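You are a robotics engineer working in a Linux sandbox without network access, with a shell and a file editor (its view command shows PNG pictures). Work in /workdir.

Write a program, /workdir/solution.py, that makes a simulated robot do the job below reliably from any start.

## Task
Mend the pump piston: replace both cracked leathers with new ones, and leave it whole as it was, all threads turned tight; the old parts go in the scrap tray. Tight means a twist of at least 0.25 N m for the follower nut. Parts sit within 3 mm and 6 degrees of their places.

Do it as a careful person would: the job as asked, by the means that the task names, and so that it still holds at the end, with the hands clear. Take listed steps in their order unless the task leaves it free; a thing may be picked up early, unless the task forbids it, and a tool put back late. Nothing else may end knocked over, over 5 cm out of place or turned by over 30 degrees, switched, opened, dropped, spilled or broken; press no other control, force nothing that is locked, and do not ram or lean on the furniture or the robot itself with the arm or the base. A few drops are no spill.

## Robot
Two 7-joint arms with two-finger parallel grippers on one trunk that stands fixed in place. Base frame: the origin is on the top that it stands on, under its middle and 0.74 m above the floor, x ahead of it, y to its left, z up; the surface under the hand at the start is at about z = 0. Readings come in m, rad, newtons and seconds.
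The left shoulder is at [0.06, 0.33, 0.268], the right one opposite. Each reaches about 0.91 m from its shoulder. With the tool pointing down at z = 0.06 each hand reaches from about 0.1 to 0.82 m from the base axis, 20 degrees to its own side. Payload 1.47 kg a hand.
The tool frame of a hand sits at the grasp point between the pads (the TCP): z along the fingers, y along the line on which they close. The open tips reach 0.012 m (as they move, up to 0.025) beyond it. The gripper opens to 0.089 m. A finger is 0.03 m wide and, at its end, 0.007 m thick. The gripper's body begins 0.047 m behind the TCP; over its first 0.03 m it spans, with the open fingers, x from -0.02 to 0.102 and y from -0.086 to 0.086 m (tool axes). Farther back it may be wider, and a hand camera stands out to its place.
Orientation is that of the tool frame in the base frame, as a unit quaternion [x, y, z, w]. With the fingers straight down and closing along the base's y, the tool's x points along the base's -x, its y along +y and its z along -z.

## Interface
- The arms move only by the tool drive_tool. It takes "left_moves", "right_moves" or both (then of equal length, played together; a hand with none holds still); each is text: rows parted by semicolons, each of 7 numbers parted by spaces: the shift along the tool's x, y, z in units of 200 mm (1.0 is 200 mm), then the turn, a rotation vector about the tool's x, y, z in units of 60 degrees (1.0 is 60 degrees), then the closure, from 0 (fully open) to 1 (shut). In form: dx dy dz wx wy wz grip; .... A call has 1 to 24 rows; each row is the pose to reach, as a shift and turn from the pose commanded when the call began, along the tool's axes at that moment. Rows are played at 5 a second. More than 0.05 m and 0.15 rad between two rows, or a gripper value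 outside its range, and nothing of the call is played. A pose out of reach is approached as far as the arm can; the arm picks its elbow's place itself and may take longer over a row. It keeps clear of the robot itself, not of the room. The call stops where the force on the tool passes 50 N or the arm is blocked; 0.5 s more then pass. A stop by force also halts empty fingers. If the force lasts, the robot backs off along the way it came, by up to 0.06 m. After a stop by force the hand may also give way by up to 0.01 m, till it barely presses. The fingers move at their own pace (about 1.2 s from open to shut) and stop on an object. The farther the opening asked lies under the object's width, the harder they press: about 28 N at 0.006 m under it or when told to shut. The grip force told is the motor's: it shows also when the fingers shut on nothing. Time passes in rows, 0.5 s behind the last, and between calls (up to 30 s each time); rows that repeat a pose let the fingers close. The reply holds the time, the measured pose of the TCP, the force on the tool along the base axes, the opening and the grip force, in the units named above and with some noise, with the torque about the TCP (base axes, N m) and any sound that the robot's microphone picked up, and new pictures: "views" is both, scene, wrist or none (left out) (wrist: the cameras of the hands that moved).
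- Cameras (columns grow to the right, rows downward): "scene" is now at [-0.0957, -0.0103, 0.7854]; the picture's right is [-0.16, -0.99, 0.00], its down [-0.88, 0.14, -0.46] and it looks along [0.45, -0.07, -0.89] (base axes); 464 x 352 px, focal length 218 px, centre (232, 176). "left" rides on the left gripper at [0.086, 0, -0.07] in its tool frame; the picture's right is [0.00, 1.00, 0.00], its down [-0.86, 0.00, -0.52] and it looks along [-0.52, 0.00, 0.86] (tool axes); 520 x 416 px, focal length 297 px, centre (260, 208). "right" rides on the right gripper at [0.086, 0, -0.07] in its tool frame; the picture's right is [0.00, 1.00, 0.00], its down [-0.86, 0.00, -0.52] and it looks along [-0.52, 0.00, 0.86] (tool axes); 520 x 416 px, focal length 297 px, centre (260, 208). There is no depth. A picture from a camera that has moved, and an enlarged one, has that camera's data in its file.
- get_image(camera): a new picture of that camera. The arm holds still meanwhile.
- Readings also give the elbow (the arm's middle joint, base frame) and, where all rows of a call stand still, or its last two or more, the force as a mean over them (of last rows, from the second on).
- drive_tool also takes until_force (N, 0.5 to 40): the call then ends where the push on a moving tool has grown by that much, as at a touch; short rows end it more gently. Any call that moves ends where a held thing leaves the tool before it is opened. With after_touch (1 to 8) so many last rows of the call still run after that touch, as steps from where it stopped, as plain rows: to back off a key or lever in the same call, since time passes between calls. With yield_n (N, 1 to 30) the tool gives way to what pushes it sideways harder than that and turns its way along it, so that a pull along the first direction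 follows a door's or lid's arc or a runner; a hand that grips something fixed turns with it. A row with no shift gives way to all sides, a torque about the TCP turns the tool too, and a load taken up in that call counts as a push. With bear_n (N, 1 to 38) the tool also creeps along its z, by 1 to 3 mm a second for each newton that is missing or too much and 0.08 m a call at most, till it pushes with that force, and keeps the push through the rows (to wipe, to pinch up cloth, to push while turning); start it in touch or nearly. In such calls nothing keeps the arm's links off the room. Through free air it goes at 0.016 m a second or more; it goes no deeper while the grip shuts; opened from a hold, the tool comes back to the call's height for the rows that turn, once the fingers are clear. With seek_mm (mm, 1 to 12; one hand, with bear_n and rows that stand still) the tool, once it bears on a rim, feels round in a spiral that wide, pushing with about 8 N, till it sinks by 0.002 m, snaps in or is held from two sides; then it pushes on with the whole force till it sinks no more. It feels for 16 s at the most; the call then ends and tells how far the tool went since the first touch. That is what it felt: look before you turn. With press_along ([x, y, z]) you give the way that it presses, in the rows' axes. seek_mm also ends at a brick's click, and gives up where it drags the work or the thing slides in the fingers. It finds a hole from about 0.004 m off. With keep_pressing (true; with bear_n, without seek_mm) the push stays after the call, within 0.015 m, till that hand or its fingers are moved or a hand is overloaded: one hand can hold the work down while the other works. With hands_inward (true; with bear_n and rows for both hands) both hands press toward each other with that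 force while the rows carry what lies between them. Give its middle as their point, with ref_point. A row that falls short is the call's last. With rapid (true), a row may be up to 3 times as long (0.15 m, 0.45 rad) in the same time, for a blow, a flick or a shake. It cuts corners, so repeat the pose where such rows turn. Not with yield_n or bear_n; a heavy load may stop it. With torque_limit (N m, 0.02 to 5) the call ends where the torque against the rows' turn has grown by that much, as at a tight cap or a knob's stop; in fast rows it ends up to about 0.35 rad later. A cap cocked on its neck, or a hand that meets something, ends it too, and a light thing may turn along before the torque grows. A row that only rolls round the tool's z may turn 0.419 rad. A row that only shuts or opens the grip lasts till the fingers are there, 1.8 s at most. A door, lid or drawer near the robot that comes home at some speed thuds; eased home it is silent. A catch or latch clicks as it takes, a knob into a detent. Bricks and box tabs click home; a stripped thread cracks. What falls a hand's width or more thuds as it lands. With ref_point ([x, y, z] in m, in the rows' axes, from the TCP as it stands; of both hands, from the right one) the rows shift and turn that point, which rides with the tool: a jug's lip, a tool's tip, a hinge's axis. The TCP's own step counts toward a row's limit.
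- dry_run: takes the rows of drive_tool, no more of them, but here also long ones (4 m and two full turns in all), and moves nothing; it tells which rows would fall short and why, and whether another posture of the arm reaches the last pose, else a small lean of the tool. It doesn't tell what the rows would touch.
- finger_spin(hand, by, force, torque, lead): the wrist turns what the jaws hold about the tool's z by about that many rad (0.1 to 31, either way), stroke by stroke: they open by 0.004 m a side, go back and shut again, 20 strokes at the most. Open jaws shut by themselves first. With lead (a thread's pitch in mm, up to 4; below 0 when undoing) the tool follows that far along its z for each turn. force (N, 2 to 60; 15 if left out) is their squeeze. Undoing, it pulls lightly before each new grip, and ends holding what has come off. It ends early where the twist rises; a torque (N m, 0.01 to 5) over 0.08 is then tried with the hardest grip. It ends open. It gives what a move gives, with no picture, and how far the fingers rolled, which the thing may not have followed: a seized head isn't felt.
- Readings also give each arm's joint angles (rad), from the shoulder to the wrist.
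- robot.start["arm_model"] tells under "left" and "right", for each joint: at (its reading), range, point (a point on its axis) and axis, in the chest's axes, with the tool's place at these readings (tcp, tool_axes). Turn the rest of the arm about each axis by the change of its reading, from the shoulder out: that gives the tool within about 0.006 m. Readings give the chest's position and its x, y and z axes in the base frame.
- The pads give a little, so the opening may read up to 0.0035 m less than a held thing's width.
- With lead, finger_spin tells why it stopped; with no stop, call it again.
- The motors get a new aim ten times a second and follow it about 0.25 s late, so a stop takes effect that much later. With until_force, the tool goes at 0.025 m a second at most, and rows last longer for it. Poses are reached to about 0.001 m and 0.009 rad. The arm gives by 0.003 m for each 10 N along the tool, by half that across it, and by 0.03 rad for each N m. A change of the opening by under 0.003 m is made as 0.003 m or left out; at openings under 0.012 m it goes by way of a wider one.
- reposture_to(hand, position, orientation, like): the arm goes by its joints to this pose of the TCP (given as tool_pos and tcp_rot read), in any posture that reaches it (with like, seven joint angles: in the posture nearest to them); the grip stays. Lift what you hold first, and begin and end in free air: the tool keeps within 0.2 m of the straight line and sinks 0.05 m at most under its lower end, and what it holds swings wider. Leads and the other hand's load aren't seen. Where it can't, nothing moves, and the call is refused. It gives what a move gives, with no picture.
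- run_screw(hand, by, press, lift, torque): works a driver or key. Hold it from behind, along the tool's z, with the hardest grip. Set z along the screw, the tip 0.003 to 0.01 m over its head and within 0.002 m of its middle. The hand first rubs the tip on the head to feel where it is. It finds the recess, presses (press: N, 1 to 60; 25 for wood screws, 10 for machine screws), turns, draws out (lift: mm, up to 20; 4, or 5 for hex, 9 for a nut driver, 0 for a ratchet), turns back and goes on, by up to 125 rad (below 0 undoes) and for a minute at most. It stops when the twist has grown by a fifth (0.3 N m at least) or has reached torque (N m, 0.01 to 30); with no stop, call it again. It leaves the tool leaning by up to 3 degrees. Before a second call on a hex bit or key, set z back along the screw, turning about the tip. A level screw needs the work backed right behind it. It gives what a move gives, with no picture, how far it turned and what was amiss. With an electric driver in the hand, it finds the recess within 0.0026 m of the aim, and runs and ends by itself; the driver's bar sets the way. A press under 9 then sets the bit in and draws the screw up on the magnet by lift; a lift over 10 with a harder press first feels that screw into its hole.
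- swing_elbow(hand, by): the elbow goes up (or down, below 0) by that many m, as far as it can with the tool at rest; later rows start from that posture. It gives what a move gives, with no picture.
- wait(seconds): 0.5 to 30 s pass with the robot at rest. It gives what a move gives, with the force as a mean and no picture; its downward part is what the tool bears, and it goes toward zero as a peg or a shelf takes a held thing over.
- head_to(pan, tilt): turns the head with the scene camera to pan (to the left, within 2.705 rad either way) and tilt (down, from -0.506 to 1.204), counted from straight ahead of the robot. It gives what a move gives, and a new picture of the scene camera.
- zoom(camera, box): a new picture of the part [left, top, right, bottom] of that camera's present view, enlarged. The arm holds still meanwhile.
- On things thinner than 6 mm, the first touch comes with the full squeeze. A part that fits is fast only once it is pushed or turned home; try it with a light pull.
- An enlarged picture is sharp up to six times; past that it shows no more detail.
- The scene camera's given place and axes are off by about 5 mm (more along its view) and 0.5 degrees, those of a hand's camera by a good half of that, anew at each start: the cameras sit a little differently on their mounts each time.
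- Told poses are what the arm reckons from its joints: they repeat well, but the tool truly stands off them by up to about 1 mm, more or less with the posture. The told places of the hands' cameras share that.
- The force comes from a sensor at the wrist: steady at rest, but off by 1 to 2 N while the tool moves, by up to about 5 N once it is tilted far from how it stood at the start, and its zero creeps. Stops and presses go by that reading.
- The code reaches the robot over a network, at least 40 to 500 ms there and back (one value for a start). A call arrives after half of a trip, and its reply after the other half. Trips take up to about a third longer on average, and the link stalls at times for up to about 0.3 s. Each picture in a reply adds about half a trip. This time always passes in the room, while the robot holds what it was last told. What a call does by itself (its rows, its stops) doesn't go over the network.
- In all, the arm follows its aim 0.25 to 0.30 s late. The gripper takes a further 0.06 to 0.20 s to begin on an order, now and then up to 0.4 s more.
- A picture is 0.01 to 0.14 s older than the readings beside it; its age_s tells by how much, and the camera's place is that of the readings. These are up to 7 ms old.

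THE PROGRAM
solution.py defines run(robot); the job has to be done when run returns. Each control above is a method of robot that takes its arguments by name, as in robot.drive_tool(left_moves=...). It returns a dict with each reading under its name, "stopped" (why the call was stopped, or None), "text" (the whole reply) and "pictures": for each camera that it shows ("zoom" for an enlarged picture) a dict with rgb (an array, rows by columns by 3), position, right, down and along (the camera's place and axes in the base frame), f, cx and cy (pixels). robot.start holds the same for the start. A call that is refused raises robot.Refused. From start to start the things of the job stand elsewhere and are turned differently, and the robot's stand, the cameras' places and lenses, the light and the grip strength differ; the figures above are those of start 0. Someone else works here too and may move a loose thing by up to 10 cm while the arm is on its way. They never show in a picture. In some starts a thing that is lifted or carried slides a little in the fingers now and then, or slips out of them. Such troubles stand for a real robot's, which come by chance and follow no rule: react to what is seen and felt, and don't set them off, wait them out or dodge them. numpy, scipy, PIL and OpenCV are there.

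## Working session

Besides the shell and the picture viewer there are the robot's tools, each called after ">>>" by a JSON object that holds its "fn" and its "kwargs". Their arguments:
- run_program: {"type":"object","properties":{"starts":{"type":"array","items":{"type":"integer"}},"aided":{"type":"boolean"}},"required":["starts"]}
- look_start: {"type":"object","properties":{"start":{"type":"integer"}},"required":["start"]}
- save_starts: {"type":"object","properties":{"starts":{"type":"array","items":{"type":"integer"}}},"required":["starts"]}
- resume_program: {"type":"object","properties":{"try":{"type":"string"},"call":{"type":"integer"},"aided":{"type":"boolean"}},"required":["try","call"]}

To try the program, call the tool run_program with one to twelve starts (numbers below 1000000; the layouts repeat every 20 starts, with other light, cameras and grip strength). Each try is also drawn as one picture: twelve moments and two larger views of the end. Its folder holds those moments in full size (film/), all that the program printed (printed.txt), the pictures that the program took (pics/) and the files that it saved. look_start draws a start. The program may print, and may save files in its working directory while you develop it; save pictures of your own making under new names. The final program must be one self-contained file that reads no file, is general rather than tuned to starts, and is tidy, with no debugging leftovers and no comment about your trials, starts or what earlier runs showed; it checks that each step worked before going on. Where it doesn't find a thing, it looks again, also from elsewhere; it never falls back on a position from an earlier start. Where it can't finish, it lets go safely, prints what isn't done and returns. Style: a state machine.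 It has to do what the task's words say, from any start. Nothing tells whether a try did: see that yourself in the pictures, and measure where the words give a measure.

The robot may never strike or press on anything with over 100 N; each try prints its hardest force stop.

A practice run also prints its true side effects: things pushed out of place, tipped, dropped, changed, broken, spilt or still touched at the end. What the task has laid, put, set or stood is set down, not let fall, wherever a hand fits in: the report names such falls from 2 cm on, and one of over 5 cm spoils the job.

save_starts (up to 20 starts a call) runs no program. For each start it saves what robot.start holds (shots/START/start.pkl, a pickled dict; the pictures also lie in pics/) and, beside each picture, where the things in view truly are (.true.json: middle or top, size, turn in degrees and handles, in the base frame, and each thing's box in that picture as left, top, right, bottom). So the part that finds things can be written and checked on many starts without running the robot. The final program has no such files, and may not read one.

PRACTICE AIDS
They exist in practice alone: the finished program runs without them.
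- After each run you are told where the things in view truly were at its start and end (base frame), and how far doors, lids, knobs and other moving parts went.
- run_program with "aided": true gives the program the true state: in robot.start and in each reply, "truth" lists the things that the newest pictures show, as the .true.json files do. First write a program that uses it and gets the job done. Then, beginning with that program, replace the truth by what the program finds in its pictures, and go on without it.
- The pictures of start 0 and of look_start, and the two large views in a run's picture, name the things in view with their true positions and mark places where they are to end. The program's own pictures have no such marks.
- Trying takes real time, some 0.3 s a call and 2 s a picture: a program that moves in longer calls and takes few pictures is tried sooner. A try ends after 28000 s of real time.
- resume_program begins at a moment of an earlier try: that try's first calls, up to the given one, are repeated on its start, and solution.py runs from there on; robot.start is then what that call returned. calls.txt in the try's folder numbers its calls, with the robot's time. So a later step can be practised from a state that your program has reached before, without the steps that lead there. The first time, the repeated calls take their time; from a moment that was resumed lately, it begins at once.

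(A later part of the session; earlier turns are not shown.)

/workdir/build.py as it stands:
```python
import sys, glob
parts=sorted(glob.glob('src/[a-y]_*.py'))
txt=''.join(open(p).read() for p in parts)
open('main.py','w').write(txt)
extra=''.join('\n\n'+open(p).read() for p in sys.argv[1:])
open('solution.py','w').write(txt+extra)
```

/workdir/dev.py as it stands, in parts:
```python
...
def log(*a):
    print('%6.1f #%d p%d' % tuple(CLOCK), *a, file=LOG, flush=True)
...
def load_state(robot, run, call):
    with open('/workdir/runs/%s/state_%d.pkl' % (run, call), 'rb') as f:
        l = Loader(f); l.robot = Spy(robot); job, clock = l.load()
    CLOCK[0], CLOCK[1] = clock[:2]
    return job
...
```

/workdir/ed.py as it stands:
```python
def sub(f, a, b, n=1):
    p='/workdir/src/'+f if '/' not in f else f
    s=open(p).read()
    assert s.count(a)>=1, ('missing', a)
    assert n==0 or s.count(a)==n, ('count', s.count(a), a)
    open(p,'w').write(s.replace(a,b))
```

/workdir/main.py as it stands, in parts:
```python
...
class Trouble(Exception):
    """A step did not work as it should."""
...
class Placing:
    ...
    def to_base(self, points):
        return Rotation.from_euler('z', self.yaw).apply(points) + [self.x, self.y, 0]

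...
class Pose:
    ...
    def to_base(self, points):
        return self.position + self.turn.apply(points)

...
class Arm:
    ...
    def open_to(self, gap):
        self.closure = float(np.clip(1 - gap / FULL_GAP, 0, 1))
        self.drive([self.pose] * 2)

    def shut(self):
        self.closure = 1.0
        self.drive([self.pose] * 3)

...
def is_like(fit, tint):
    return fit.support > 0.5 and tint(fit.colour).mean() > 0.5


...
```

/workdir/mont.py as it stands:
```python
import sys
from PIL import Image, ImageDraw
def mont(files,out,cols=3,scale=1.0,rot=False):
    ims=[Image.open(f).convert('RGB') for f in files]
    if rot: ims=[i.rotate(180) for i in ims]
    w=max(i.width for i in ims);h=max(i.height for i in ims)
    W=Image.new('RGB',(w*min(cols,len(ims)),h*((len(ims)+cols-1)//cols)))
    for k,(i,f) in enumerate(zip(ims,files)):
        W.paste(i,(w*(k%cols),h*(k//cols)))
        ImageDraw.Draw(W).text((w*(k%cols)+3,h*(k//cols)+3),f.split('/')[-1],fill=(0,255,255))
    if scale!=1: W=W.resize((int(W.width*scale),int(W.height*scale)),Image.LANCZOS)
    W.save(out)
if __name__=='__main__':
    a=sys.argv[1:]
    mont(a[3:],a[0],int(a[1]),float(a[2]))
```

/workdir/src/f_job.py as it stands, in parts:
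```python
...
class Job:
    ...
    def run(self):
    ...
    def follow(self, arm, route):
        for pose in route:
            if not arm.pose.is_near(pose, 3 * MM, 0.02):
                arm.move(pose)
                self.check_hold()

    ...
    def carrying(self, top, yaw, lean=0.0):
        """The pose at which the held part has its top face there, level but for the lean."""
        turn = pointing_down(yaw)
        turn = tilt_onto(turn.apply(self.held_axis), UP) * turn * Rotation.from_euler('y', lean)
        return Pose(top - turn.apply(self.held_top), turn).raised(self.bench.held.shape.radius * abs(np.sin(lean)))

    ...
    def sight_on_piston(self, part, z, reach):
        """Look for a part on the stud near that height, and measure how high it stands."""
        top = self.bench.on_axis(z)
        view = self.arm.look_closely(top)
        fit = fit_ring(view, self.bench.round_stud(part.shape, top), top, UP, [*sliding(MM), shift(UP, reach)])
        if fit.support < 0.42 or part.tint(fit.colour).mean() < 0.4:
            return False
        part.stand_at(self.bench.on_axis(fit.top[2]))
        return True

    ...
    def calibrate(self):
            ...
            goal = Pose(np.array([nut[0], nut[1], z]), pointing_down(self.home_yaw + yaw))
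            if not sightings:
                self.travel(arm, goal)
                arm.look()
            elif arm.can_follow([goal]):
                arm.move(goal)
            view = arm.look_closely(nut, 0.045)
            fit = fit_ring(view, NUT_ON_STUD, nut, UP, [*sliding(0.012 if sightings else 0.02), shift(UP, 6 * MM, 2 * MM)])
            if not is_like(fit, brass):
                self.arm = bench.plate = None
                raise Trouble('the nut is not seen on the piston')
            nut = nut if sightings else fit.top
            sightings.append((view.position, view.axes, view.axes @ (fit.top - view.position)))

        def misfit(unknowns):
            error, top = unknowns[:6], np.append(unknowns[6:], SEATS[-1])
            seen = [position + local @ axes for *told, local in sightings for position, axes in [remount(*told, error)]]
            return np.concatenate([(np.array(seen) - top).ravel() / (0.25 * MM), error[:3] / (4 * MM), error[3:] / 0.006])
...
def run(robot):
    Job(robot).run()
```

```bash
cd /workdir && grep -v "dry:" runs/026_start6/log.txt | cut -c1-190 | sed -n 14,135p
```

```text
  51.9 #36 p11    calibrate [-0.7802 -0.7508  2.5137 -2.1415  1.4426  0.8762] stud [0.3324 0.1486 0.147 ]
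  51.9 #36 p11 STATE unscrew  [-1.2 -0.6  2.   1.7  0.6  1.2 -0.9]
  59.3 #39 p11    reposture right [ 1.1  0.3 -0.   1.1  0.   1.7 -0.5]
 133.4 #49 p11     finger_spin fingers rolled: -12.235 | strokes: 6
 133.4 #50 p12       fit s0.85 d [-0.47 -0.55  3.62] col [ 0.35 -0.04  0.38]
 133.4 #50 p12    sight_on_piston True [0.3324 0.1486 0.1546]
 211.4 #58 p12     finger_spin fingers rolled: -15.359 | strokes: 6 | stopped: it has come off its thread and is still held
 215.4 #61 p13       fit s0.92 d [-0.23 -0.6   0.34] col [ 0.36 -0.05  0.36]
 215.4 #61 p13    measure_held [ 0.6418 -0.0128 10.668 ] tilt -0.3 base [0.3322 0.148  0.2094] gap 0.0416 F [ 0.5  0.3 -1.4]
 215.4 #61 p13 STATE lay_aside follower nut [ 0.2  0.4  1.   1.7 -0.4  1.2 -3. ]
 215.4 #62 p13    plan right yaw -90 lean 0.0 via [[0.332, 0.149, 0.22], [0.267, 0.261, 0.22], [0.267, 0.261, 0.097]]
 220.4 #63 p13     drive_tool heard: thud | stopped in row 16 (right hand): the held thing left the tool
 220.4 #63 p13   TROUBLE stopped in row 16 (right hand): the held thing left the tool ['lay_aside', 'follow', 'move']
 220.4 #63 p13 STATE recover follower nut [ 0.7  0.5  0.6  1.5 -0.3  1.3 -1.2]
 222.5 #64 p13 STATE search  [ 0.7  0.5  0.6  1.5 -0.3  1.3 -1.2]
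 229.9 #70 p15       tumbled s0.95 [0.3033 0.2071 0.0158] [ 0. -0.  1.]  col [-0.42  0.15  0.55] 1.8s
 229.9 #70 p15    find_tumbled True at [0.3036 0.2065 0.014 ] [0.3033 0.2071 0.0081] axis [ 0. -0.  1.] 
 229.9 #70 p15 STATE pull_off  [ 0.5  0.1  0.6  1.8  0.2  0.9 -0.6]
 245.9 #80 p16       fit s0.77 d [-0.    0.02  0.53] col [-1.24  0.   -0.04]
 245.9 #80 p16    measure_held [-0.1472 -0.0006  8.7763] tilt 0.1 base [0.3326 0.1488 0.2119] gap 0.0508 F [ 0.4  0.2 -0.1]
 245.9 #80 p16 STATE scrap upper cracked leather [ 0.6  0.3  0.5  1.7 -0.2  1.2 -0.4]
 245.9 #81 p16    plan right yaw -135 lean 0.0 via [[0.332, 0.149, 0.221], [0.184, -0.001, 0.22], [0.184, -0.001, 0.099]]
 248.9 #83 p17    find_tray True (0.164 -0.034 42 s0.75)
 248.9 #84 p17    plan right yaw -135 lean 0.0 via [[0.185, -0.002, 0.22], [0.191, -0.01, 0.22], [0.191, -0.01, 0.099]]
 250.2 #86 p18    find_tray True (0.164 -0.034 42 s0.72)
 252.6 #88 p19       fit s0.76 d [0.03 0.03 0.04] col [-0.83  0.01 -0.04]
 252.6 #88 p19    measure_held [-0.1039 -0.006   8.7334] tilt 0.1 base [ 0.1905 -0.0094  0.0654] gap 0.0508 F [0.5 0.2 0.1]
 256.9 #90 p19     drive_tool stopped in row 6 (right hand): TOUCH
 260.5 #93 p20    is_in_tray True 0.16
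 260.5 #93 p20 STATE pull_off  [ 0.6 -0.2  0.6  2.7  0.2  0.7  0.2]
 280.1 #107 p21       fit s0.61 d [-0.05 -0.53 -0.09] col [-0.66  0.03 -0.04]
 280.1 #107 p21    measure_held [-0.2309 -0.0293  3.0917] tilt -0.0 base [0.3331 0.1486 0.2173] gap 0.0428 F [ 0.3  0.2 -2.2]
 280.1 #107 p21 STATE lay_aside spacer [ 0.6  0.3  0.5  1.7 -0.2  1.2 -0.4]
 280.1 #108 p21    plan right yaw -90 lean 0.0 via [[0.333, 0.149, 0.22], [0.332, 0.309, 0.22], [0.332, 0.309, 0.1]]
 285.8 #111 p22   TROUBLE the right arm fell short of its goal ['lay_aside', 'set_down', 'follow', 'move']
 285.8 #111 p22 STATE regroup spacer [ 1.2  1.5  0.2 -0.1 -0.2  1.7 -0.4]
 285.8 #111 p22 STATE recover spacer [ 1.2  1.5  0.2 -0.1 -0.2  1.7 -0.4]
 294.8 #116 p22    reposture right [ 1.1  1.   0.1  0.4 -0.1  1.7 -0.3]
 294.8 #116 p22 STATE lay_aside spacer [ 1.1  1.   0.1  0.4 -0.1  1.7 -0.3]
 294.8 #117 p22    plan right yaw -90 lean 0.0 via [[0.329, 0.305, 0.231], [0.332, -0.011, 0.22], [0.332, -0.011, 0.1]]
 301.0 #121 p24       fit s0.62 d [ 0.02 -0.08 -0.1 ] col [-0.93  0.07 -0.02]
 301.0 #121 p24    measure_held [-0.3118 -0.014   3.1901] tilt 0.1 base [ 0.333  -0.0113  0.072 ] gap 0.0428 F [ 0.1  0.2 -2. ]
 305.4 #123 p24     drive_tool stopped in row 6 (right hand): TOUCH
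 309.5 #126 p25       fit s0.74 d [0.34 0.63 0.  ] col [-0.34 -0.02 -0.06]
 309.5 #126 p25    find_level spacer True [ 0.3326 -0.0105  0.027 ]
 309.5 #126 p25 STATE pull_off  [ 0.9  0.  -0.1  2.4  0.   0.7 -0.7]
 331.0 #140 p26       fit s0.75 d [0.03 0.21 0.48] col [-0.85 -0.   -0.04]
 331.0 #140 p26    measure_held [0.8369 0.025  9.2179] tilt 0.1 base [0.3323 0.149  0.2108] gap 0.0508 F [ 0.2  0.  -0.3]
 331.0 #140 p26 STATE scrap lower cracked leather [ 1.   0.3  0.   1.7 -0.   1.1 -0.5]
 331.0 #141 p26    plan right yaw -135 lean 0.0 via [[0.332, 0.148, 0.22], [0.137, -0.059, 0.22], [0.137, -0.059, 0.099]]
 334.5 #143 p27    find_tray True (0.162 -0.036 42 s0.73)
 336.9 #145 p28       fit s0.70 d [0.04 0.04 0.04] col [-1.05  0.   -0.04]
 336.9 #145 p28    measure_held [0.8957 0.023  9.1735] tilt 0.0 base [ 0.1378 -0.0575  0.0657] gap 0.0508 F [ 0.3  0.1 -0.1]
 341.3 #147 p28     drive_tool stopped in row 6 (right hand): TOUCH
 344.9 #150 p29    is_in_tray True 0.14
 344.9 #150 p29 STATE fetch lower new leather [ 1.1 -0.4  0.2  2.9  0.2  0.7  0.4]
 344.9 #151 p29    plan right yaw -120 lean 0.0 via [[0.137, -0.058, 0.22], [0.439, 0.226, 0.22], [0.439, 0.226, 0.095]]
 352.2 #155 p30       fit s0.88 d [-2.88  0.37  0.  ] col [-0.39  0.38  0.36]
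 352.2 #155 p30    find_level lower new leather True [0.4358 0.2269 0.016 ]
 354.5 #157 p31       fit s0.90 d [0.03 0.53 0.  ] col [-0.45  0.4   0.41]
 354.5 #157 p31    find_level lower new leather True [0.4358 0.2274 0.016 ]
 358.4 #159 p32       fit s0.89 d [-0.15 -0.18  0.  ] col [-0.73  0.4   0.4 ]
 358.4 #159 p32    find_level lower new leather True [0.4356 0.2272 0.016 ]
 365.9 #166 p33       fit s0.84 d [0.09 0.15 0.36] col [-0.73  0.4   0.38]
 365.9 #166 p33    measure_held [1.3088 0.0073 8.8455] tilt 0.3 base [0.4356 0.2272 0.0566] gap 0.0504 F [ 0.3 -0.1 -0.5]
 365.9 #166 p33 STATE thread_on lower new leather [ 0.9  0.9  0.1  1.2 -0.1  1.  -0. ]
 371.4 #171 p34       fit s0.82 d [0.02 0.05 0.03] col [-0.65  0.4   0.41]
 371.4 #171 p34    measure_held [1.3552 0.0285 8.8125] tilt 0.2 base [0.333  0.1486 0.1741] gap 0.0504 F [ 0.4 -0.1  0. ]
 382.1 #178 p35       fit s0.74 d [-0.02  0.01 -0.08] col [-0.78  0.37  0.38]
 382.1 #178 p35    measure_held [1.3653 0.0096 8.8897] tilt 0.0 base [0.3324 0.1483 0.1043] gap 0.0504 F [ 0.  -0.4  1.3]
 386.0 #181 p36       fit s0.70 d [ 0.02 -1.04 -0.46] col [-0.44  0.39  0.36]
 386.0 #181 p36    sight_on_piston True [0.3324 0.1486 0.1035]
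 386.0 #181 p36 STATE fetch spacer [ 0.9  0.3  0.2  1.8 -0.1  1.1 -0.4]
 386.0 #182 p36    plan right yaw -90 lean 0.0 via [[0.332, 0.146, 0.22], [0.333, -0.01, 0.22], [0.333, -0.01, 0.1]]
 390.7 #186 p37       fit s0.61 d [ 0.14 -0.01  0.  ] col [-0.2  -0.04 -0.06]
 390.7 #186 p37    find_level spacer True [ 0.3328 -0.0105  0.027 ]
 392.8 #188 p38       fit s0.72 d [-0.2  -0.07  0.  ] col [-0.34 -0.02 -0.06]
 392.8 #188 p38    find_level spacer True [ 0.3326 -0.0106  0.027 ]
 396.6 #190 p39       fit s0.11 d [-2.97  8.7   0.  ] col [-0.21  0.01  0.01]
 396.6 #190 p39    find_level spacer True [0.3875 0.0394 0.027 ]
 396.6 #190 p39   TROUBLE the spacer has moved ['fetch']
 396.6 #190 p39 STATE recover spacer [ 0.7  0.2  0.1  2.4 -0.1  0.5 -0.7]
 407.4 #193 p39 STATE fetch spacer [ 0.7 -0.2  0.1  2.2  0.   1.1 -0.7]
 407.4 #194 p39    plan right yaw -30 lean 0.0 via [[0.333, -0.01, 0.22], [0.388, 0.039, 0.22], [0.388, 0.039, 0.1]]
 411.8 #197 p40       fit s0.64 d [-0.38  0.07  0.  ] col [-0.3  -0.04 -0.04]
 411.8 #197 p40    find_level spacer True [0.3871 0.0395 0.027 ]
 414.0 #199 p41       fit s0.78 d [-0.87 -0.09  0.  ] col [-0.48  0.01 -0.03]
 414.0 #199 p41    find_level spacer True [0.3863 0.0394 0.027 ]
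 417.9 #201 p42       fit s0.70 d [ 0.72 -0.32  0.  ] col [-0.53  0.03  0.03]
 417.9 #201 p42    find_level spacer True [0.387  0.0391 0.027 ]
 421.5 #204 p43       fit s0.67 d [ 0.59 -0.26 -0.52] col [-0.42  0.   -0.  ]
 421.5 #204 p43    measure_held [-0.7753  0.072   4.2248] tilt -0.1 base [0.3879 0.0389 0.0667] gap 0.0424 F [ 0.7  0.1 -2.2]
 421.5 #204 p43 STATE thread_on spacer [ 0.8  0.3  0.1  2.1 -0.   0.7 -1.7]
 428.0 #209 p44       fit s0.58 d [-0.02 -0.07 -0.1 ] col [-0.64  0.03 -0.03]
 428.0 #209 p44    measure_held [-0.8494  0.0504  4.3245] tilt -0.2 base [0.3336 0.1482 0.1867] gap 0.0424 F [ 0.3 -0.2 -2. ]
 438.0 #216 p45       fit s0.63 d [-0.   -0.01 -0.06] col [-0.69  0.03  0.  ]
 438.0 #216 p45    measure_held [-0.8621  0.05    4.3866] tilt -0.3 base [0.3321 0.1482 0.131 ] gap 0.0424 F [ 0.5  0.1 -2.1]
 442.0 #219 p46       fit s0.72 d [-0.32  1.08  0.53] col [-0.48 -0.01 -0.04]
 442.0 #219 p46    sight_on_piston True [0.3324 0.1486 0.1315]
 442.0 #219 p46 STATE fetch upper new leather [ 1.   0.3  0.1  1.7 -0.   1.1 -0.5]
 442.0 #220 p46    plan right yaw 45 lean -0.2 via [[0.332, 0.15, 0.22], [0.264, 0.075, 0.22], [0.264, 0.075, 0.098]]
 450.3 #224 p47       fit s0.93 d [-0.55  2.6   0.  ] col [-0.21  0.35  0.28]
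 450.3 #224 p47    find_level upper new leather True [0.2655 0.0792 0.016 ]
 452.5 #226 p48       fit s0.94 d [-0.3  -0.57  0.  ] col [-0.29  0.36  0.3 ]
 452.5 #226 p48    find_level upper new leather True [0.2652 0.0787 0.016 ]
 456.3 #228 p49       fit s0.90 d [0.41 0.04 0.  ] col [-0.4   0.33  0.25]
 456.3 #228 p49    find_level upper new leather True [0.2656 0.0787 0.016 ]
 460.0 #231 p50       fit s0.84 d [-0.37 -0.39  0.45] col [-0.44  0.32  0.24]
 460.0 #231 p50    measure_held [-0.011  -0.0147 11.9015] tilt -11.3 base [0.2646 0.0785 0.0563] gap 0.0504 F [ 0.6 -0.2 -0.7]
 460.0 #231 p50 STATE lay_aside upper new leather [ 1.   0.1  0.1  2.5 -0.2  0.4 -2.6]
 460.0 #237 p50    plan None
 460.0 #243 p50    plan None
 460.0 #249 p50    plan None
 460.0 #255 p50    plan None
 460.0 #261 p50    plan None
 460.0 #267 p50    plan None
 460.0 #273 p50    plan None
 460.0 #279 p50    plan None
 460.0 #285 p50    plan None
 460.0 #291 p50    plan None
 460.0 #297 p50    plan None
 460.0 #300 p50    plan right yaw -45 lean 0.0 via [[0.263, 0.077, 0.22], [0.485, 0.192, 0.22], [0.485, 0.192, 0.098]]
```

```bash
cd /workdir && grep -v "dry:" runs/026_start16/log.txt | cut -c1-190 | awk '/STATE fetch lower/{f=1} f' | head -40
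```

```text
 360.6 #171 p26 STATE fetch lower new leather [ 0.5 -1.5 -1.1  3.1 -0.9  1.5 -1.1]
 366.4 #174 p26    reposture right [-0.1 -0.9  0.   2.2  0.   1.8 -1.6]
 366.4 #175 p26    plan right yaw -90 lean 0.0 via [[0.25, -0.344, 0.4], [0.333, 0.126, 0.22], [0.333, 0.126, 0.095]]
 372.1 #178 p27       fit s0.88 d [15.74 -0.12  0.  ] col [-0.39  0.39  0.36]
 372.1 #178 p27    find_level lower new leather True [0.3488 0.1261 0.016 ]
 372.1 #179 p27    plan right yaw -30 lean 0.0 via [[0.332, 0.126, 0.22], [0.349, 0.126, 0.22], [0.349, 0.126, 0.095]]
 376.6 #182 p28       fit s0.83 d [0.69 0.17 0.  ] col [-0.43  0.4   0.39]
 376.6 #182 p28    find_level lower new leather True [0.3495 0.1262 0.016 ]
 378.8 #184 p29       fit s0.87 d [-0.46  0.61  0.  ] col [-0.48  0.41  0.42]
 378.8 #184 p29    find_level lower new leather True [0.3491 0.1269 0.016 ]
 382.6 #185 p29     drive_tool stopped in row 14 (right hand): TOUCH
 382.6 #185 p29   TROUBLE stopped in row 14 (right hand): the force on the tool changed by as much as was asked ['fetch', 'move']
 382.6 #185 p29 STATE recover lower new leather [ 0.2  0.8  1.   1.9 -0.9  0.9 -1.1]
 392.9 #188 p29 STATE fetch lower new leather [-0.   0.6  1.3  1.7 -0.6  1.3 -1.2]
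 398.1 #191 p29    reposture right [ 1.   0.2  0.   1.2 -0.   1.7 -0.5]
 398.1 #192 p29    plan right yaw -30 lean 0.0 via [[0.331, 0.126, 0.401], [0.349, 0.127, 0.22], [0.349, 0.127, 0.095]]
 402.8 #195 p30       fit s0.08 d [ 10.75 -11.14   0.  ] col [-0.    0.01 -0.  ]
 402.8 #195 p30    find_level lower new leather True [0.3572 0.0624 0.016 ]
 402.8 #196 p30    plan right yaw -15 lean 0.0 via [[0.349, 0.127, 0.22], [0.357, 0.062, 0.22], [0.357, 0.062, 0.095]]
 406.1 #199 p31       fit s0.84 d [0.48 0.61 0.  ] col [-0.42  0.4   0.4 ]
 406.1 #199 p31    find_level lower new leather True [0.3577 0.063  0.016 ]
 408.3 #201 p32       fit s0.87 d [-0.8   0.13  0.  ] col [-0.43  0.41  0.42]
 408.3 #201 p32    find_level lower new leather True [0.3569 0.0632 0.016 ]
 412.1 #203 p33       fit s0.91 d [-0.12 -0.12  0.  ] col [-0.63  0.4   0.41]
 412.1 #203 p33    find_level lower new leather True [0.3567 0.0631 0.016 ]
 415.9 #206 p34       fit s0.82 d [-0.21  0.18 -0.26] col [-0.71  0.4   0.36]
 415.9 #206 p34    measure_held [0.7507 0.1228 9.9646] tilt -0.0 base [0.3567 0.0638 0.0557] gap 0.0507 F [-0.1  0.3  0.1]
 415.9 #206 p34 STATE thread_on lower new leather [ 0.8  0.3  0.1  2.1 -0.   0.7 -1.9]
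 422.8 #211 p35       fit s0.81 d [0.05 0.03 0.15] col [-0.72  0.37  0.34]
 422.8 #211 p35    measure_held [0.7863 0.1763 9.8133] tilt 0.3 base [ 0.2314 -0.0596  0.1758] gap 0.0507 F [ 0.  -0.4 -0.2]
 430.8 #215 p36       fit s0.81 d [ 0.03  0.15 -0.05] col [-0.92  0.35  0.34]
 430.8 #215 p36    measure_held [0.9357 0.2036 9.8692] tilt -0.1 base [ 0.2304 -0.0593  0.1043] gap 0.0507 F [-0.4  0.2  1.3]
 434.7 #218 p37       fit s0.74 d [-0.28  0.11 -0.68] col [-0.45  0.38  0.37]
 434.7 #218 p37    sight_on_piston True [ 0.2305 -0.06    0.1033]
 434.7 #218 p37 STATE fetch spacer [ 0.8 -0.5  0.2  2.6  0.1  1.  -0.7]
 434.7 #219 p37    plan right yaw -90 lean 0.0 via [[0.23, -0.061, 0.22], [0.343, -0.125, 0.22], [0.343, -0.125, 0.1]]
 439.1 #223 p38       fit s0.68 d [0.11 0.61 0.  ] col [-0.06 -0.05 -0.07]
 439.1 #223 p38    find_level spacer True [ 0.343 -0.124  0.027]
 441.2 #225 p39       fit s0.71 d [ 0.29 -0.38  0.  ] col [-0.25 -0.04 -0.04]
 441.2 #225 p39    find_level spacer True [ 0.3432 -0.1244  0.027 ]
```

```bash
cd /workdir && cat ed.py && python3 - <<'E'
from ed import sub
sub('src/f_job.py',"""        if fit.support < 0.42 or part.tint(fit.colour).mean() < 0.4:
            return False""","""        if fit.support < (0.42 if part.tint(fit.colour).mean() > 0.4 else 0.68):
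            return False""",1)
sub('src/f_job.py',"""            if not is_like(fit, brass):
                self.arm""","""            if fit.support < 0.6:
                self.arm""",1)
E
cat > drop.py <<'E'
# ---- experiment: parts are let fall on purpose
def go_on(job, first=None):
    def once():
        del job.survey
        return first() if first else None
    job.survey = once
    job.run()
def dropper(job, plans):
    """plans: {(state, part name): [(ref, dx, dy, z, lean), ...]}"""
    def hook(name):
        orig = getattr(job, name)
        def state():
            part = job.bench.held
            todo = plans.get((name, part.name))
            if not todo: return orig()
            ref, dx, dy, z, lean = todo.pop(0)
            arm = job.holder
            place = getattr(job.bench, ref).to_base([dx, dy, z])
            goal = job.carrying(place, job.home_yaw, lean)
            log('DROP', part.name, ref, dx, dy, z, lean, place)
            route = job.route(arm, goal) or job.route(arm, job.carrying(place, job.home_yaw + 0.8, lean)) or job.route(arm, job.carrying(place, job.home_yaw - 0.8, lean))
            if route is None:
                log('DROP out of reach'); return
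            job.follow(arm, route)
            arm.open_to(0.075); arm.shut()
            raise Trouble('dropped on purpose')
        state.__name__ = name
        setattr(job, name, state)
    global save_state
    save_state = lambda job: None
    for name in {n for n, _ in plans}: hook(name)
E
grep STATE runs/026_start18/log.txt | cut -c1-80
```

```text
def sub(f, a, b, n=1):
    p='/workdir/src/'+f if '/' not in f else f
    s=open(p).read()
    assert s.count(a)>=1, ('missing', a)
    assert n==0 or s.count(a)==n, ('count', s.count(a), a)
    open(p,'w').write(s.replace(a,b))
   0.0 #0 p0 STATE survey  [-1.  -0.5  0.4  2.   0.2  1.6  2.4] [ 0.7  0.4  0.1 
  24.2 #11 p2 STATE calibrate  [ 0.1 -0.6  0.   1.6  0.   2.2 -1.5]
  44.7 #26 p7 STATE unscrew  [ 0.2 -0.8  0.3  2.8  0.2  1.2 -1.3]
 198.8 #44 p9 STATE lay_aside follower nut [ 1.8 -1.4 -0.8  2.6 -0.8  1.8 -2.9]
 215.9 #55 p12 STATE pull_off  [ 1.4 -0.5 -0.4  2.8 -0.2  0.7 -0.3]
 233.2 #67 p13 STATE scrap upper cracked leather [ 1.2 -0.9 -0.5  2.7 -0.4  1.3 
 246.6 #77 p16 STATE pull_off  [ 0.7 -1.3 -1.2  2.9 -1.1  1.4 -1.1]
 269.6 #92 p17 STATE lay_aside spacer [-0.1 -0.9  0.5  2.7  0.4  1.3 -1.4]
 282.9 #102 p20 STATE pull_off  [-0.2 -0.3  1.   2.6  0.4  0.7 -1.1]
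 308.4 #118 p21 STATE scrap lower cracked leather [ 0.7 -0.8 -0.1  2.7 -0.1  1.2
 322.4 #128 p24 STATE fetch lower new leather [ 0.4 -0.8 -1.1  2.8 -0.8  1.  -1.
 347.2 #145 p28 STATE thread_on lower new leather [-0.8 -0.6  1.8  2.4  0.9  0.9
 368.3 #160 p31 STATE fetch spacer [-0.3 -1.   0.6  2.7  0.5  1.3 -1.6]
 383.0 #172 p35 STATE thread_on spacer [-0.6 -0.5  1.5  2.6  0.7  0.7 -1.3]
 398.9 #183 p38 STATE fetch upper new leather [-0.3 -1.   0.6  2.7  0.5  1.3 -1.
 415.0 #195 p42 STATE thread_on upper new leather [-0.1 -1.1  1.5  2.5  1.3  1.3
 430.8 #207 p45 STATE fetch follower nut [-0.2 -1.   0.6  2.7  0.5  1.3 -1.5]
 446.3 #220 p49 STATE thread_on follower nut [-0.2 -0.9  1.3  2.8  1.1  1.1 -1.3
 463.8 #234 p51 STATE tighten  [-0.2 -0.9  0.7  2.8  0.6  1.2 -1.5]
 580.4 #247 p53 STATE inspect  [ 0.2 -0.8  0.3  2.8  0.2  1.   0.7]
```

```bash
cd /workdir && cat > x1.py <<'E'
def run(robot):
    job = load_state(robot, '026_start18', 145)
    dropper(job, {('thread_on', 'lower new leather'): [('plate', 0.075, 0, 0.21, 0), ('plate', 0, 0.045, 0.21, 0), ('plate', -0.035, 0, 0.21, 0), ('plate', 0.0, 0.013, 0.21, 0), ('plate', 0.004, 0, 0.21, 0)]})
    try: go_on(job)
    except Exception: log(traceback.format_exc()); raise
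    log('END')
E
python3 build.py dev.py drop.py x1.py
```

```text
(no output)
```

>>> {"fn": "resume_program", "kwargs": {"try": "026_start18", "call": 145}}

```text
start 18: the program ran to its end; ended at 729 s after 283 calls; force stops 0; side effects: none; picture: runs/027_start18/film.png
truly, at the start (base frame, m): new leather middle [0.107, 0.033, 0.008], turned -26.0 degrees; new leather middle [0.312, 0.0, 0.008], turned -159.0 degrees; follower nut middle [0.28, -0.21, 0.143], turned -90.0 degrees; cracked leather middle [0.28, -0.21, 0.096], turned -90.0 degrees; cracked leather middle [0.28, -0.21, 0.127], turned -90.0 degrees; scrap tray top [0.29, -0.46, 0.004], turned -93.0 degrees; leaflet middle [0.472, -0.266, 0.133], turned -89.0 degrees; scrap tray middle [0.29, -0.46, 0.014], turned -93.0 degrees
truly, at the end (base frame, m): spacer ring middle [0.314, -0.084, 0.014], turned -88.0 degrees; new leather middle [0.107, 0.033, 0.008], turned -26.0 degrees; new leather middle [0.347, -0.213, 0.008], turned -76.0 degrees; follower nut middle [0.2, -0.072, 0.008], turned 75.0 degrees; cracked leather middle [0.29, -0.493, 0.012], turned -88.0 degrees; cracked leather middle [0.296, -0.421, 0.012], turned -87.0 degrees; scrap tray top [0.29, -0.46, 0.004], turned -93.0 degrees
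thread_on: dropped on purpose
thread_on: dropped on purpose
fetch: no hand reaches the lower new leather
fetch: no hand reaches the lower new leather
fetch: no hand reaches the lower new leather
fetch: no hand reaches the lower new leather
fetch: no hand reaches the lower new leather
fetch: no hand reaches the lower new leather
fetch: no hand reaches the lower new leather
fetch: no hand reaches the lower new leather
fetch: no hand reaches the lower new leather
fetch: no hand reaches the lower new leather
fetch: no hand reaches the lower new leather
fetch: no hand reaches the lower new leather
fetch: no hand reaches the lower new leather
fetch: no hand reaches the lower new leather
fetch: no hand reaches the lower new leather
fetch: no hand reaches the lower new leather
fetch: no hand reaches the lower new leather
fetch: no hand reaches the lower new leather
fetch: no hand reaches the lower new leather
Not done: the lower new leather is not on the piston; the spacer is not on the piston; the upper new leather is not on the piston; the follower nut is not on the piston; the nut is not turned tight.
```

```bash
cd /workdir && grep -v "dry:" runs/027_start18/log.txt | cut -c1-190 | head -60; ls runs/027_start18/pics | tail -30
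```

```text
 347.2 #145 p0 DROP lower new leather plate 0.075 0 0.21 0 [ 0.2802 -0.2849  0.21  ]
 356.4 #150 p0 STATE recover lower new leather [-0.4 -1.   0.4  2.8  0.4  1.4 -1.7]
 358.3 #151 p0 STATE search lower new leather [-0.4 -1.   0.4  2.8  0.4  1.4 -1.7]
 364.2 #157 p2       tumbled s0.92 [ 0.2505 -0.35    0.014 ] [-0.01  0.01  1.  ]  col [-0.31  0.39  0.34] 2.4s
 364.2 #157 p2    find_tumbled True at [ 0.2482 -0.3496  0.014 ] [ 0.2507 -0.3495  0.0083] axis [-0.01  0.01  1.  ] 
 364.2 #157 p2 STATE fetch lower new leather [-0.4 -0.8  0.   2.4  0.5  1.8 -1.9]
 364.2 #158 p2    plan right yaw -75 lean 0.0 via [[0.282, -0.284, 0.36], [0.251, -0.349, 0.22], [0.251, -0.349, 0.099]]
 371.7 #162 p4       tumbled s0.89 [ 0.2494 -0.3484  0.0145] [-0.    0.01  1.  ]  col [-0.11  0.39  0.35] 2.4s
 371.7 #162 p4    find_tumbled True at [ 0.2507 -0.3495  0.0083] [ 0.2493 -0.348   0.0082] axis [-0.    0.01  1.  ] 
 381.1 #166 p6       tumbled s0.85 [ 0.2488 -0.3478  0.0154] [0.   0.01 1.  ]  col [-0.35  0.41  0.38] 2.3s
 381.1 #166 p6    find_tumbled True at [ 0.2493 -0.348   0.0082] [ 0.2487 -0.3474  0.0082] axis [0.   0.01 1.  ] 
 392.3 #170 p7       fit s0.83 d [ 0.07 -0.14  0.2 ] col [-0.54  0.38  0.34]
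 392.3 #170 p7    measure_held [-0.5087  0.0354 12.4639] tilt 0.2 base [ 0.2487 -0.3476  0.0563] gap 0.0505 F [ 0.3 -0.3  0.1]
 392.3 #170 p7 DROP lower new leather plate 0 0.045 0.21 0 [ 0.3252 -0.2099  0.21  ]
 400.8 #175 p7 STATE recover lower new leather [ 1.1 -0.8 -0.6  2.6 -0.4  1.2 -0.7]
 402.9 #176 p7 STATE search lower new leather [ 1.1 -0.8 -0.6  2.6 -0.4  1.2 -0.7]
 405.1 #180 p8       fit s0.33 d [ 0.15 -1.78 -6.68] col [-0.52  0.16  0.4 ]
 405.1 #180 p8    sight_on_piston False [ 0.3256 -0.2096  0.016 ]
 411.4 #186 p10       tumbled s0.77 [ 0.3219 -0.2336  0.0383] [ 1.    0.02 -0.01] up col [-1.21  0.25  0.19] 2.3s
 411.4 #186 p10    find_tumbled True at [ 0.3001 -0.2606  0.014 ] [ 0.3139 -0.2337  0.0384] axis [-1.   -0.02  0.01] 
 411.4 #186 p10 STATE fetch lower new leather [ 1.1 -1.1 -0.6  2.4 -0.2  1.4 -0.9]
 411.4 #186 p10    plan None
 419.3 #189 p10    reposture right [ 1.1 -0.7 -0.3  1.5 -0.3  2.3 -1.5]
 422.3 #191 p10    reposture left [ 0.1 -0.6 -0.   1.6 -0.   2.2 -1.5]
 422.3 #191 p10    plan None
 422.3 #191 p10   TROUBLE no hand reaches the lower new leather ['fetch']
 422.3 #191 p10 STATE regroup lower new leather [ 0.1 -0.6 -0.   1.6 -0.   2.2 -1.5]
 422.3 #191 p10 STATE recover lower new leather [ 0.1 -0.6 -0.   1.6 -0.   2.2 -1.5]
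 425.2 #194 p10    reposture left [ 0.1 -0.6 -0.   1.6 -0.   2.2 -1.5]
 425.2 #194 p10 STATE fetch lower new leather [ 0.1 -0.6 -0.   1.6 -0.   2.2 -1.5]
 429.1 #197 p10    reposture left [ 1.1 -0.7 -0.3  1.5 -0.3  2.3 -1.5]
 432.1 #199 p10    reposture right [ 0.1 -0.6 -0.   1.6  0.   2.2 -1.5]
 432.1 #199 p10    plan None
 436.0 #202 p10    reposture right [ 1.1 -0.7 -0.3  1.5 -0.3  2.3 -1.5]
 439.0 #204 p10    reposture left [ 0.1 -0.6 -0.   1.6 -0.   2.2 -1.5]
 439.0 #204 p10    plan None
 439.0 #204 p10   TROUBLE no hand reaches the lower new leather ['fetch']
 439.0 #204 p10 STATE regroup lower new leather [ 0.1 -0.6 -0.   1.6 -0.   2.2 -1.5]
 439.0 #204 p10 STATE recover lower new leather [ 0.1 -0.6 -0.   1.6 -0.   2.2 -1.5]
 441.9 #207 p10    reposture left [ 0.1 -0.6 -0.   1.6 -0.   2.2 -1.5]
 441.9 #207 p10 STATE fetch lower new leather [ 0.1 -0.6 -0.   1.6 -0.   2.2 -1.5]
 445.8 #210 p10    reposture left [ 1.1 -0.7 -0.3  1.5 -0.3  2.3 -1.5]
 448.8 #212 p10    reposture right [ 0.1 -0.6  0.   1.6  0.   2.2 -1.5]
 448.8 #212 p10    plan None
 452.7 #215 p10    reposture right [ 1.1 -0.7 -0.3  1.5 -0.3  2.3 -1.5]
 455.7 #217 p10    reposture left [ 0.1 -0.6  0.   1.6  0.   2.2 -1.5]
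 455.7 #217 p10    plan None
 455.7 #217 p10   TROUBLE no hand reaches the lower new leather ['fetch']
 455.7 #217 p10 STATE regroup lower new leather [ 0.1 -0.6  0.   1.6  0.   2.2 -1.5]
 455.7 #217 p10 STATE recover lower new leather [ 0.1 -0.6  0.   1.6  0.   2.2 -1.5]
 458.6 #220 p10    reposture left [ 0.1 -0.6  0.   1.6 -0.   2.2 -1.5]
 458.6 #220 p10 STATE fetch lower new leather [ 0.1 -0.6  0.   1.6 -0.   2.2 -1.5]
 462.5 #223 p10    reposture left [ 1.1 -0.7 -0.3  1.5 -0.3  2.3 -1.5]
 465.5 #225 p10    reposture right [ 0.1 -0.6  0.   1.6 -0.   2.2 -1.5]
 465.5 #225 p10    plan None
 469.4 #228 p10    reposture right [ 1.1 -0.7 -0.3  1.5 -0.3  2.3 -1.5]
 472.4 #230 p10    reposture left [ 0.1 -0.6 -0.   1.6  0.   2.2 -1.5]
 472.4 #230 p10    plan None
 472.4 #230 p10   TROUBLE no hand reaches the lower new leather ['fetch']
 472.4 #230 p10 STATE regroup lower new leather [ 0.1 -0.6 -0.   1.6  0.   2.2 -1.5]
167_zoom.json
167_zoom.png
179_right.json
179_right.png
180_zoom.json
180_zoom.png
184_right.json
184_right.png
185_zoom.json
185_zoom.png
188_right.json
188_right.png
189_zoom.json
189_zoom.png
194_zoom.json
194_zoom.png
204_zoom.json
204_zoom.png
210_right.json
210_right.png
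211_zoom.json
211_zoom.png
```

```bash
cd /workdir && cat pk.py; python3 - <<'E'
from PIL import Image
ims=[Image.open(f'runs/027_start18/pics/{n}.png').convert('RGB') for n in ('210_right','211_zoom')]
W=sum(i.width for i in ims); H=max(i.height for i in ims)
m=Image.new('RGB',(W,H)); x=0
for i in ims: m.paste(i,(x,0)); x+=i.width
m.save('pics/m.png'); print(m.size)
E
```

```text
import sys, glob
from mont import mont
def pic(run,k):
    fs=sorted(f for f in glob.glob(f'runs/{run}/pics/*.png') if '/000_' not in f)
    return fs[k-1]
if __name__=='__main__':
    fs=[]; run=None
    for a in sys.argv[3:]:
        if 'start' in a: run=a
        else: fs.append(pic(run,int(a)))
    mont(fs,'pics/m.png',int(sys.argv[1]),float(sys.argv[2]))
(1040, 416)
```

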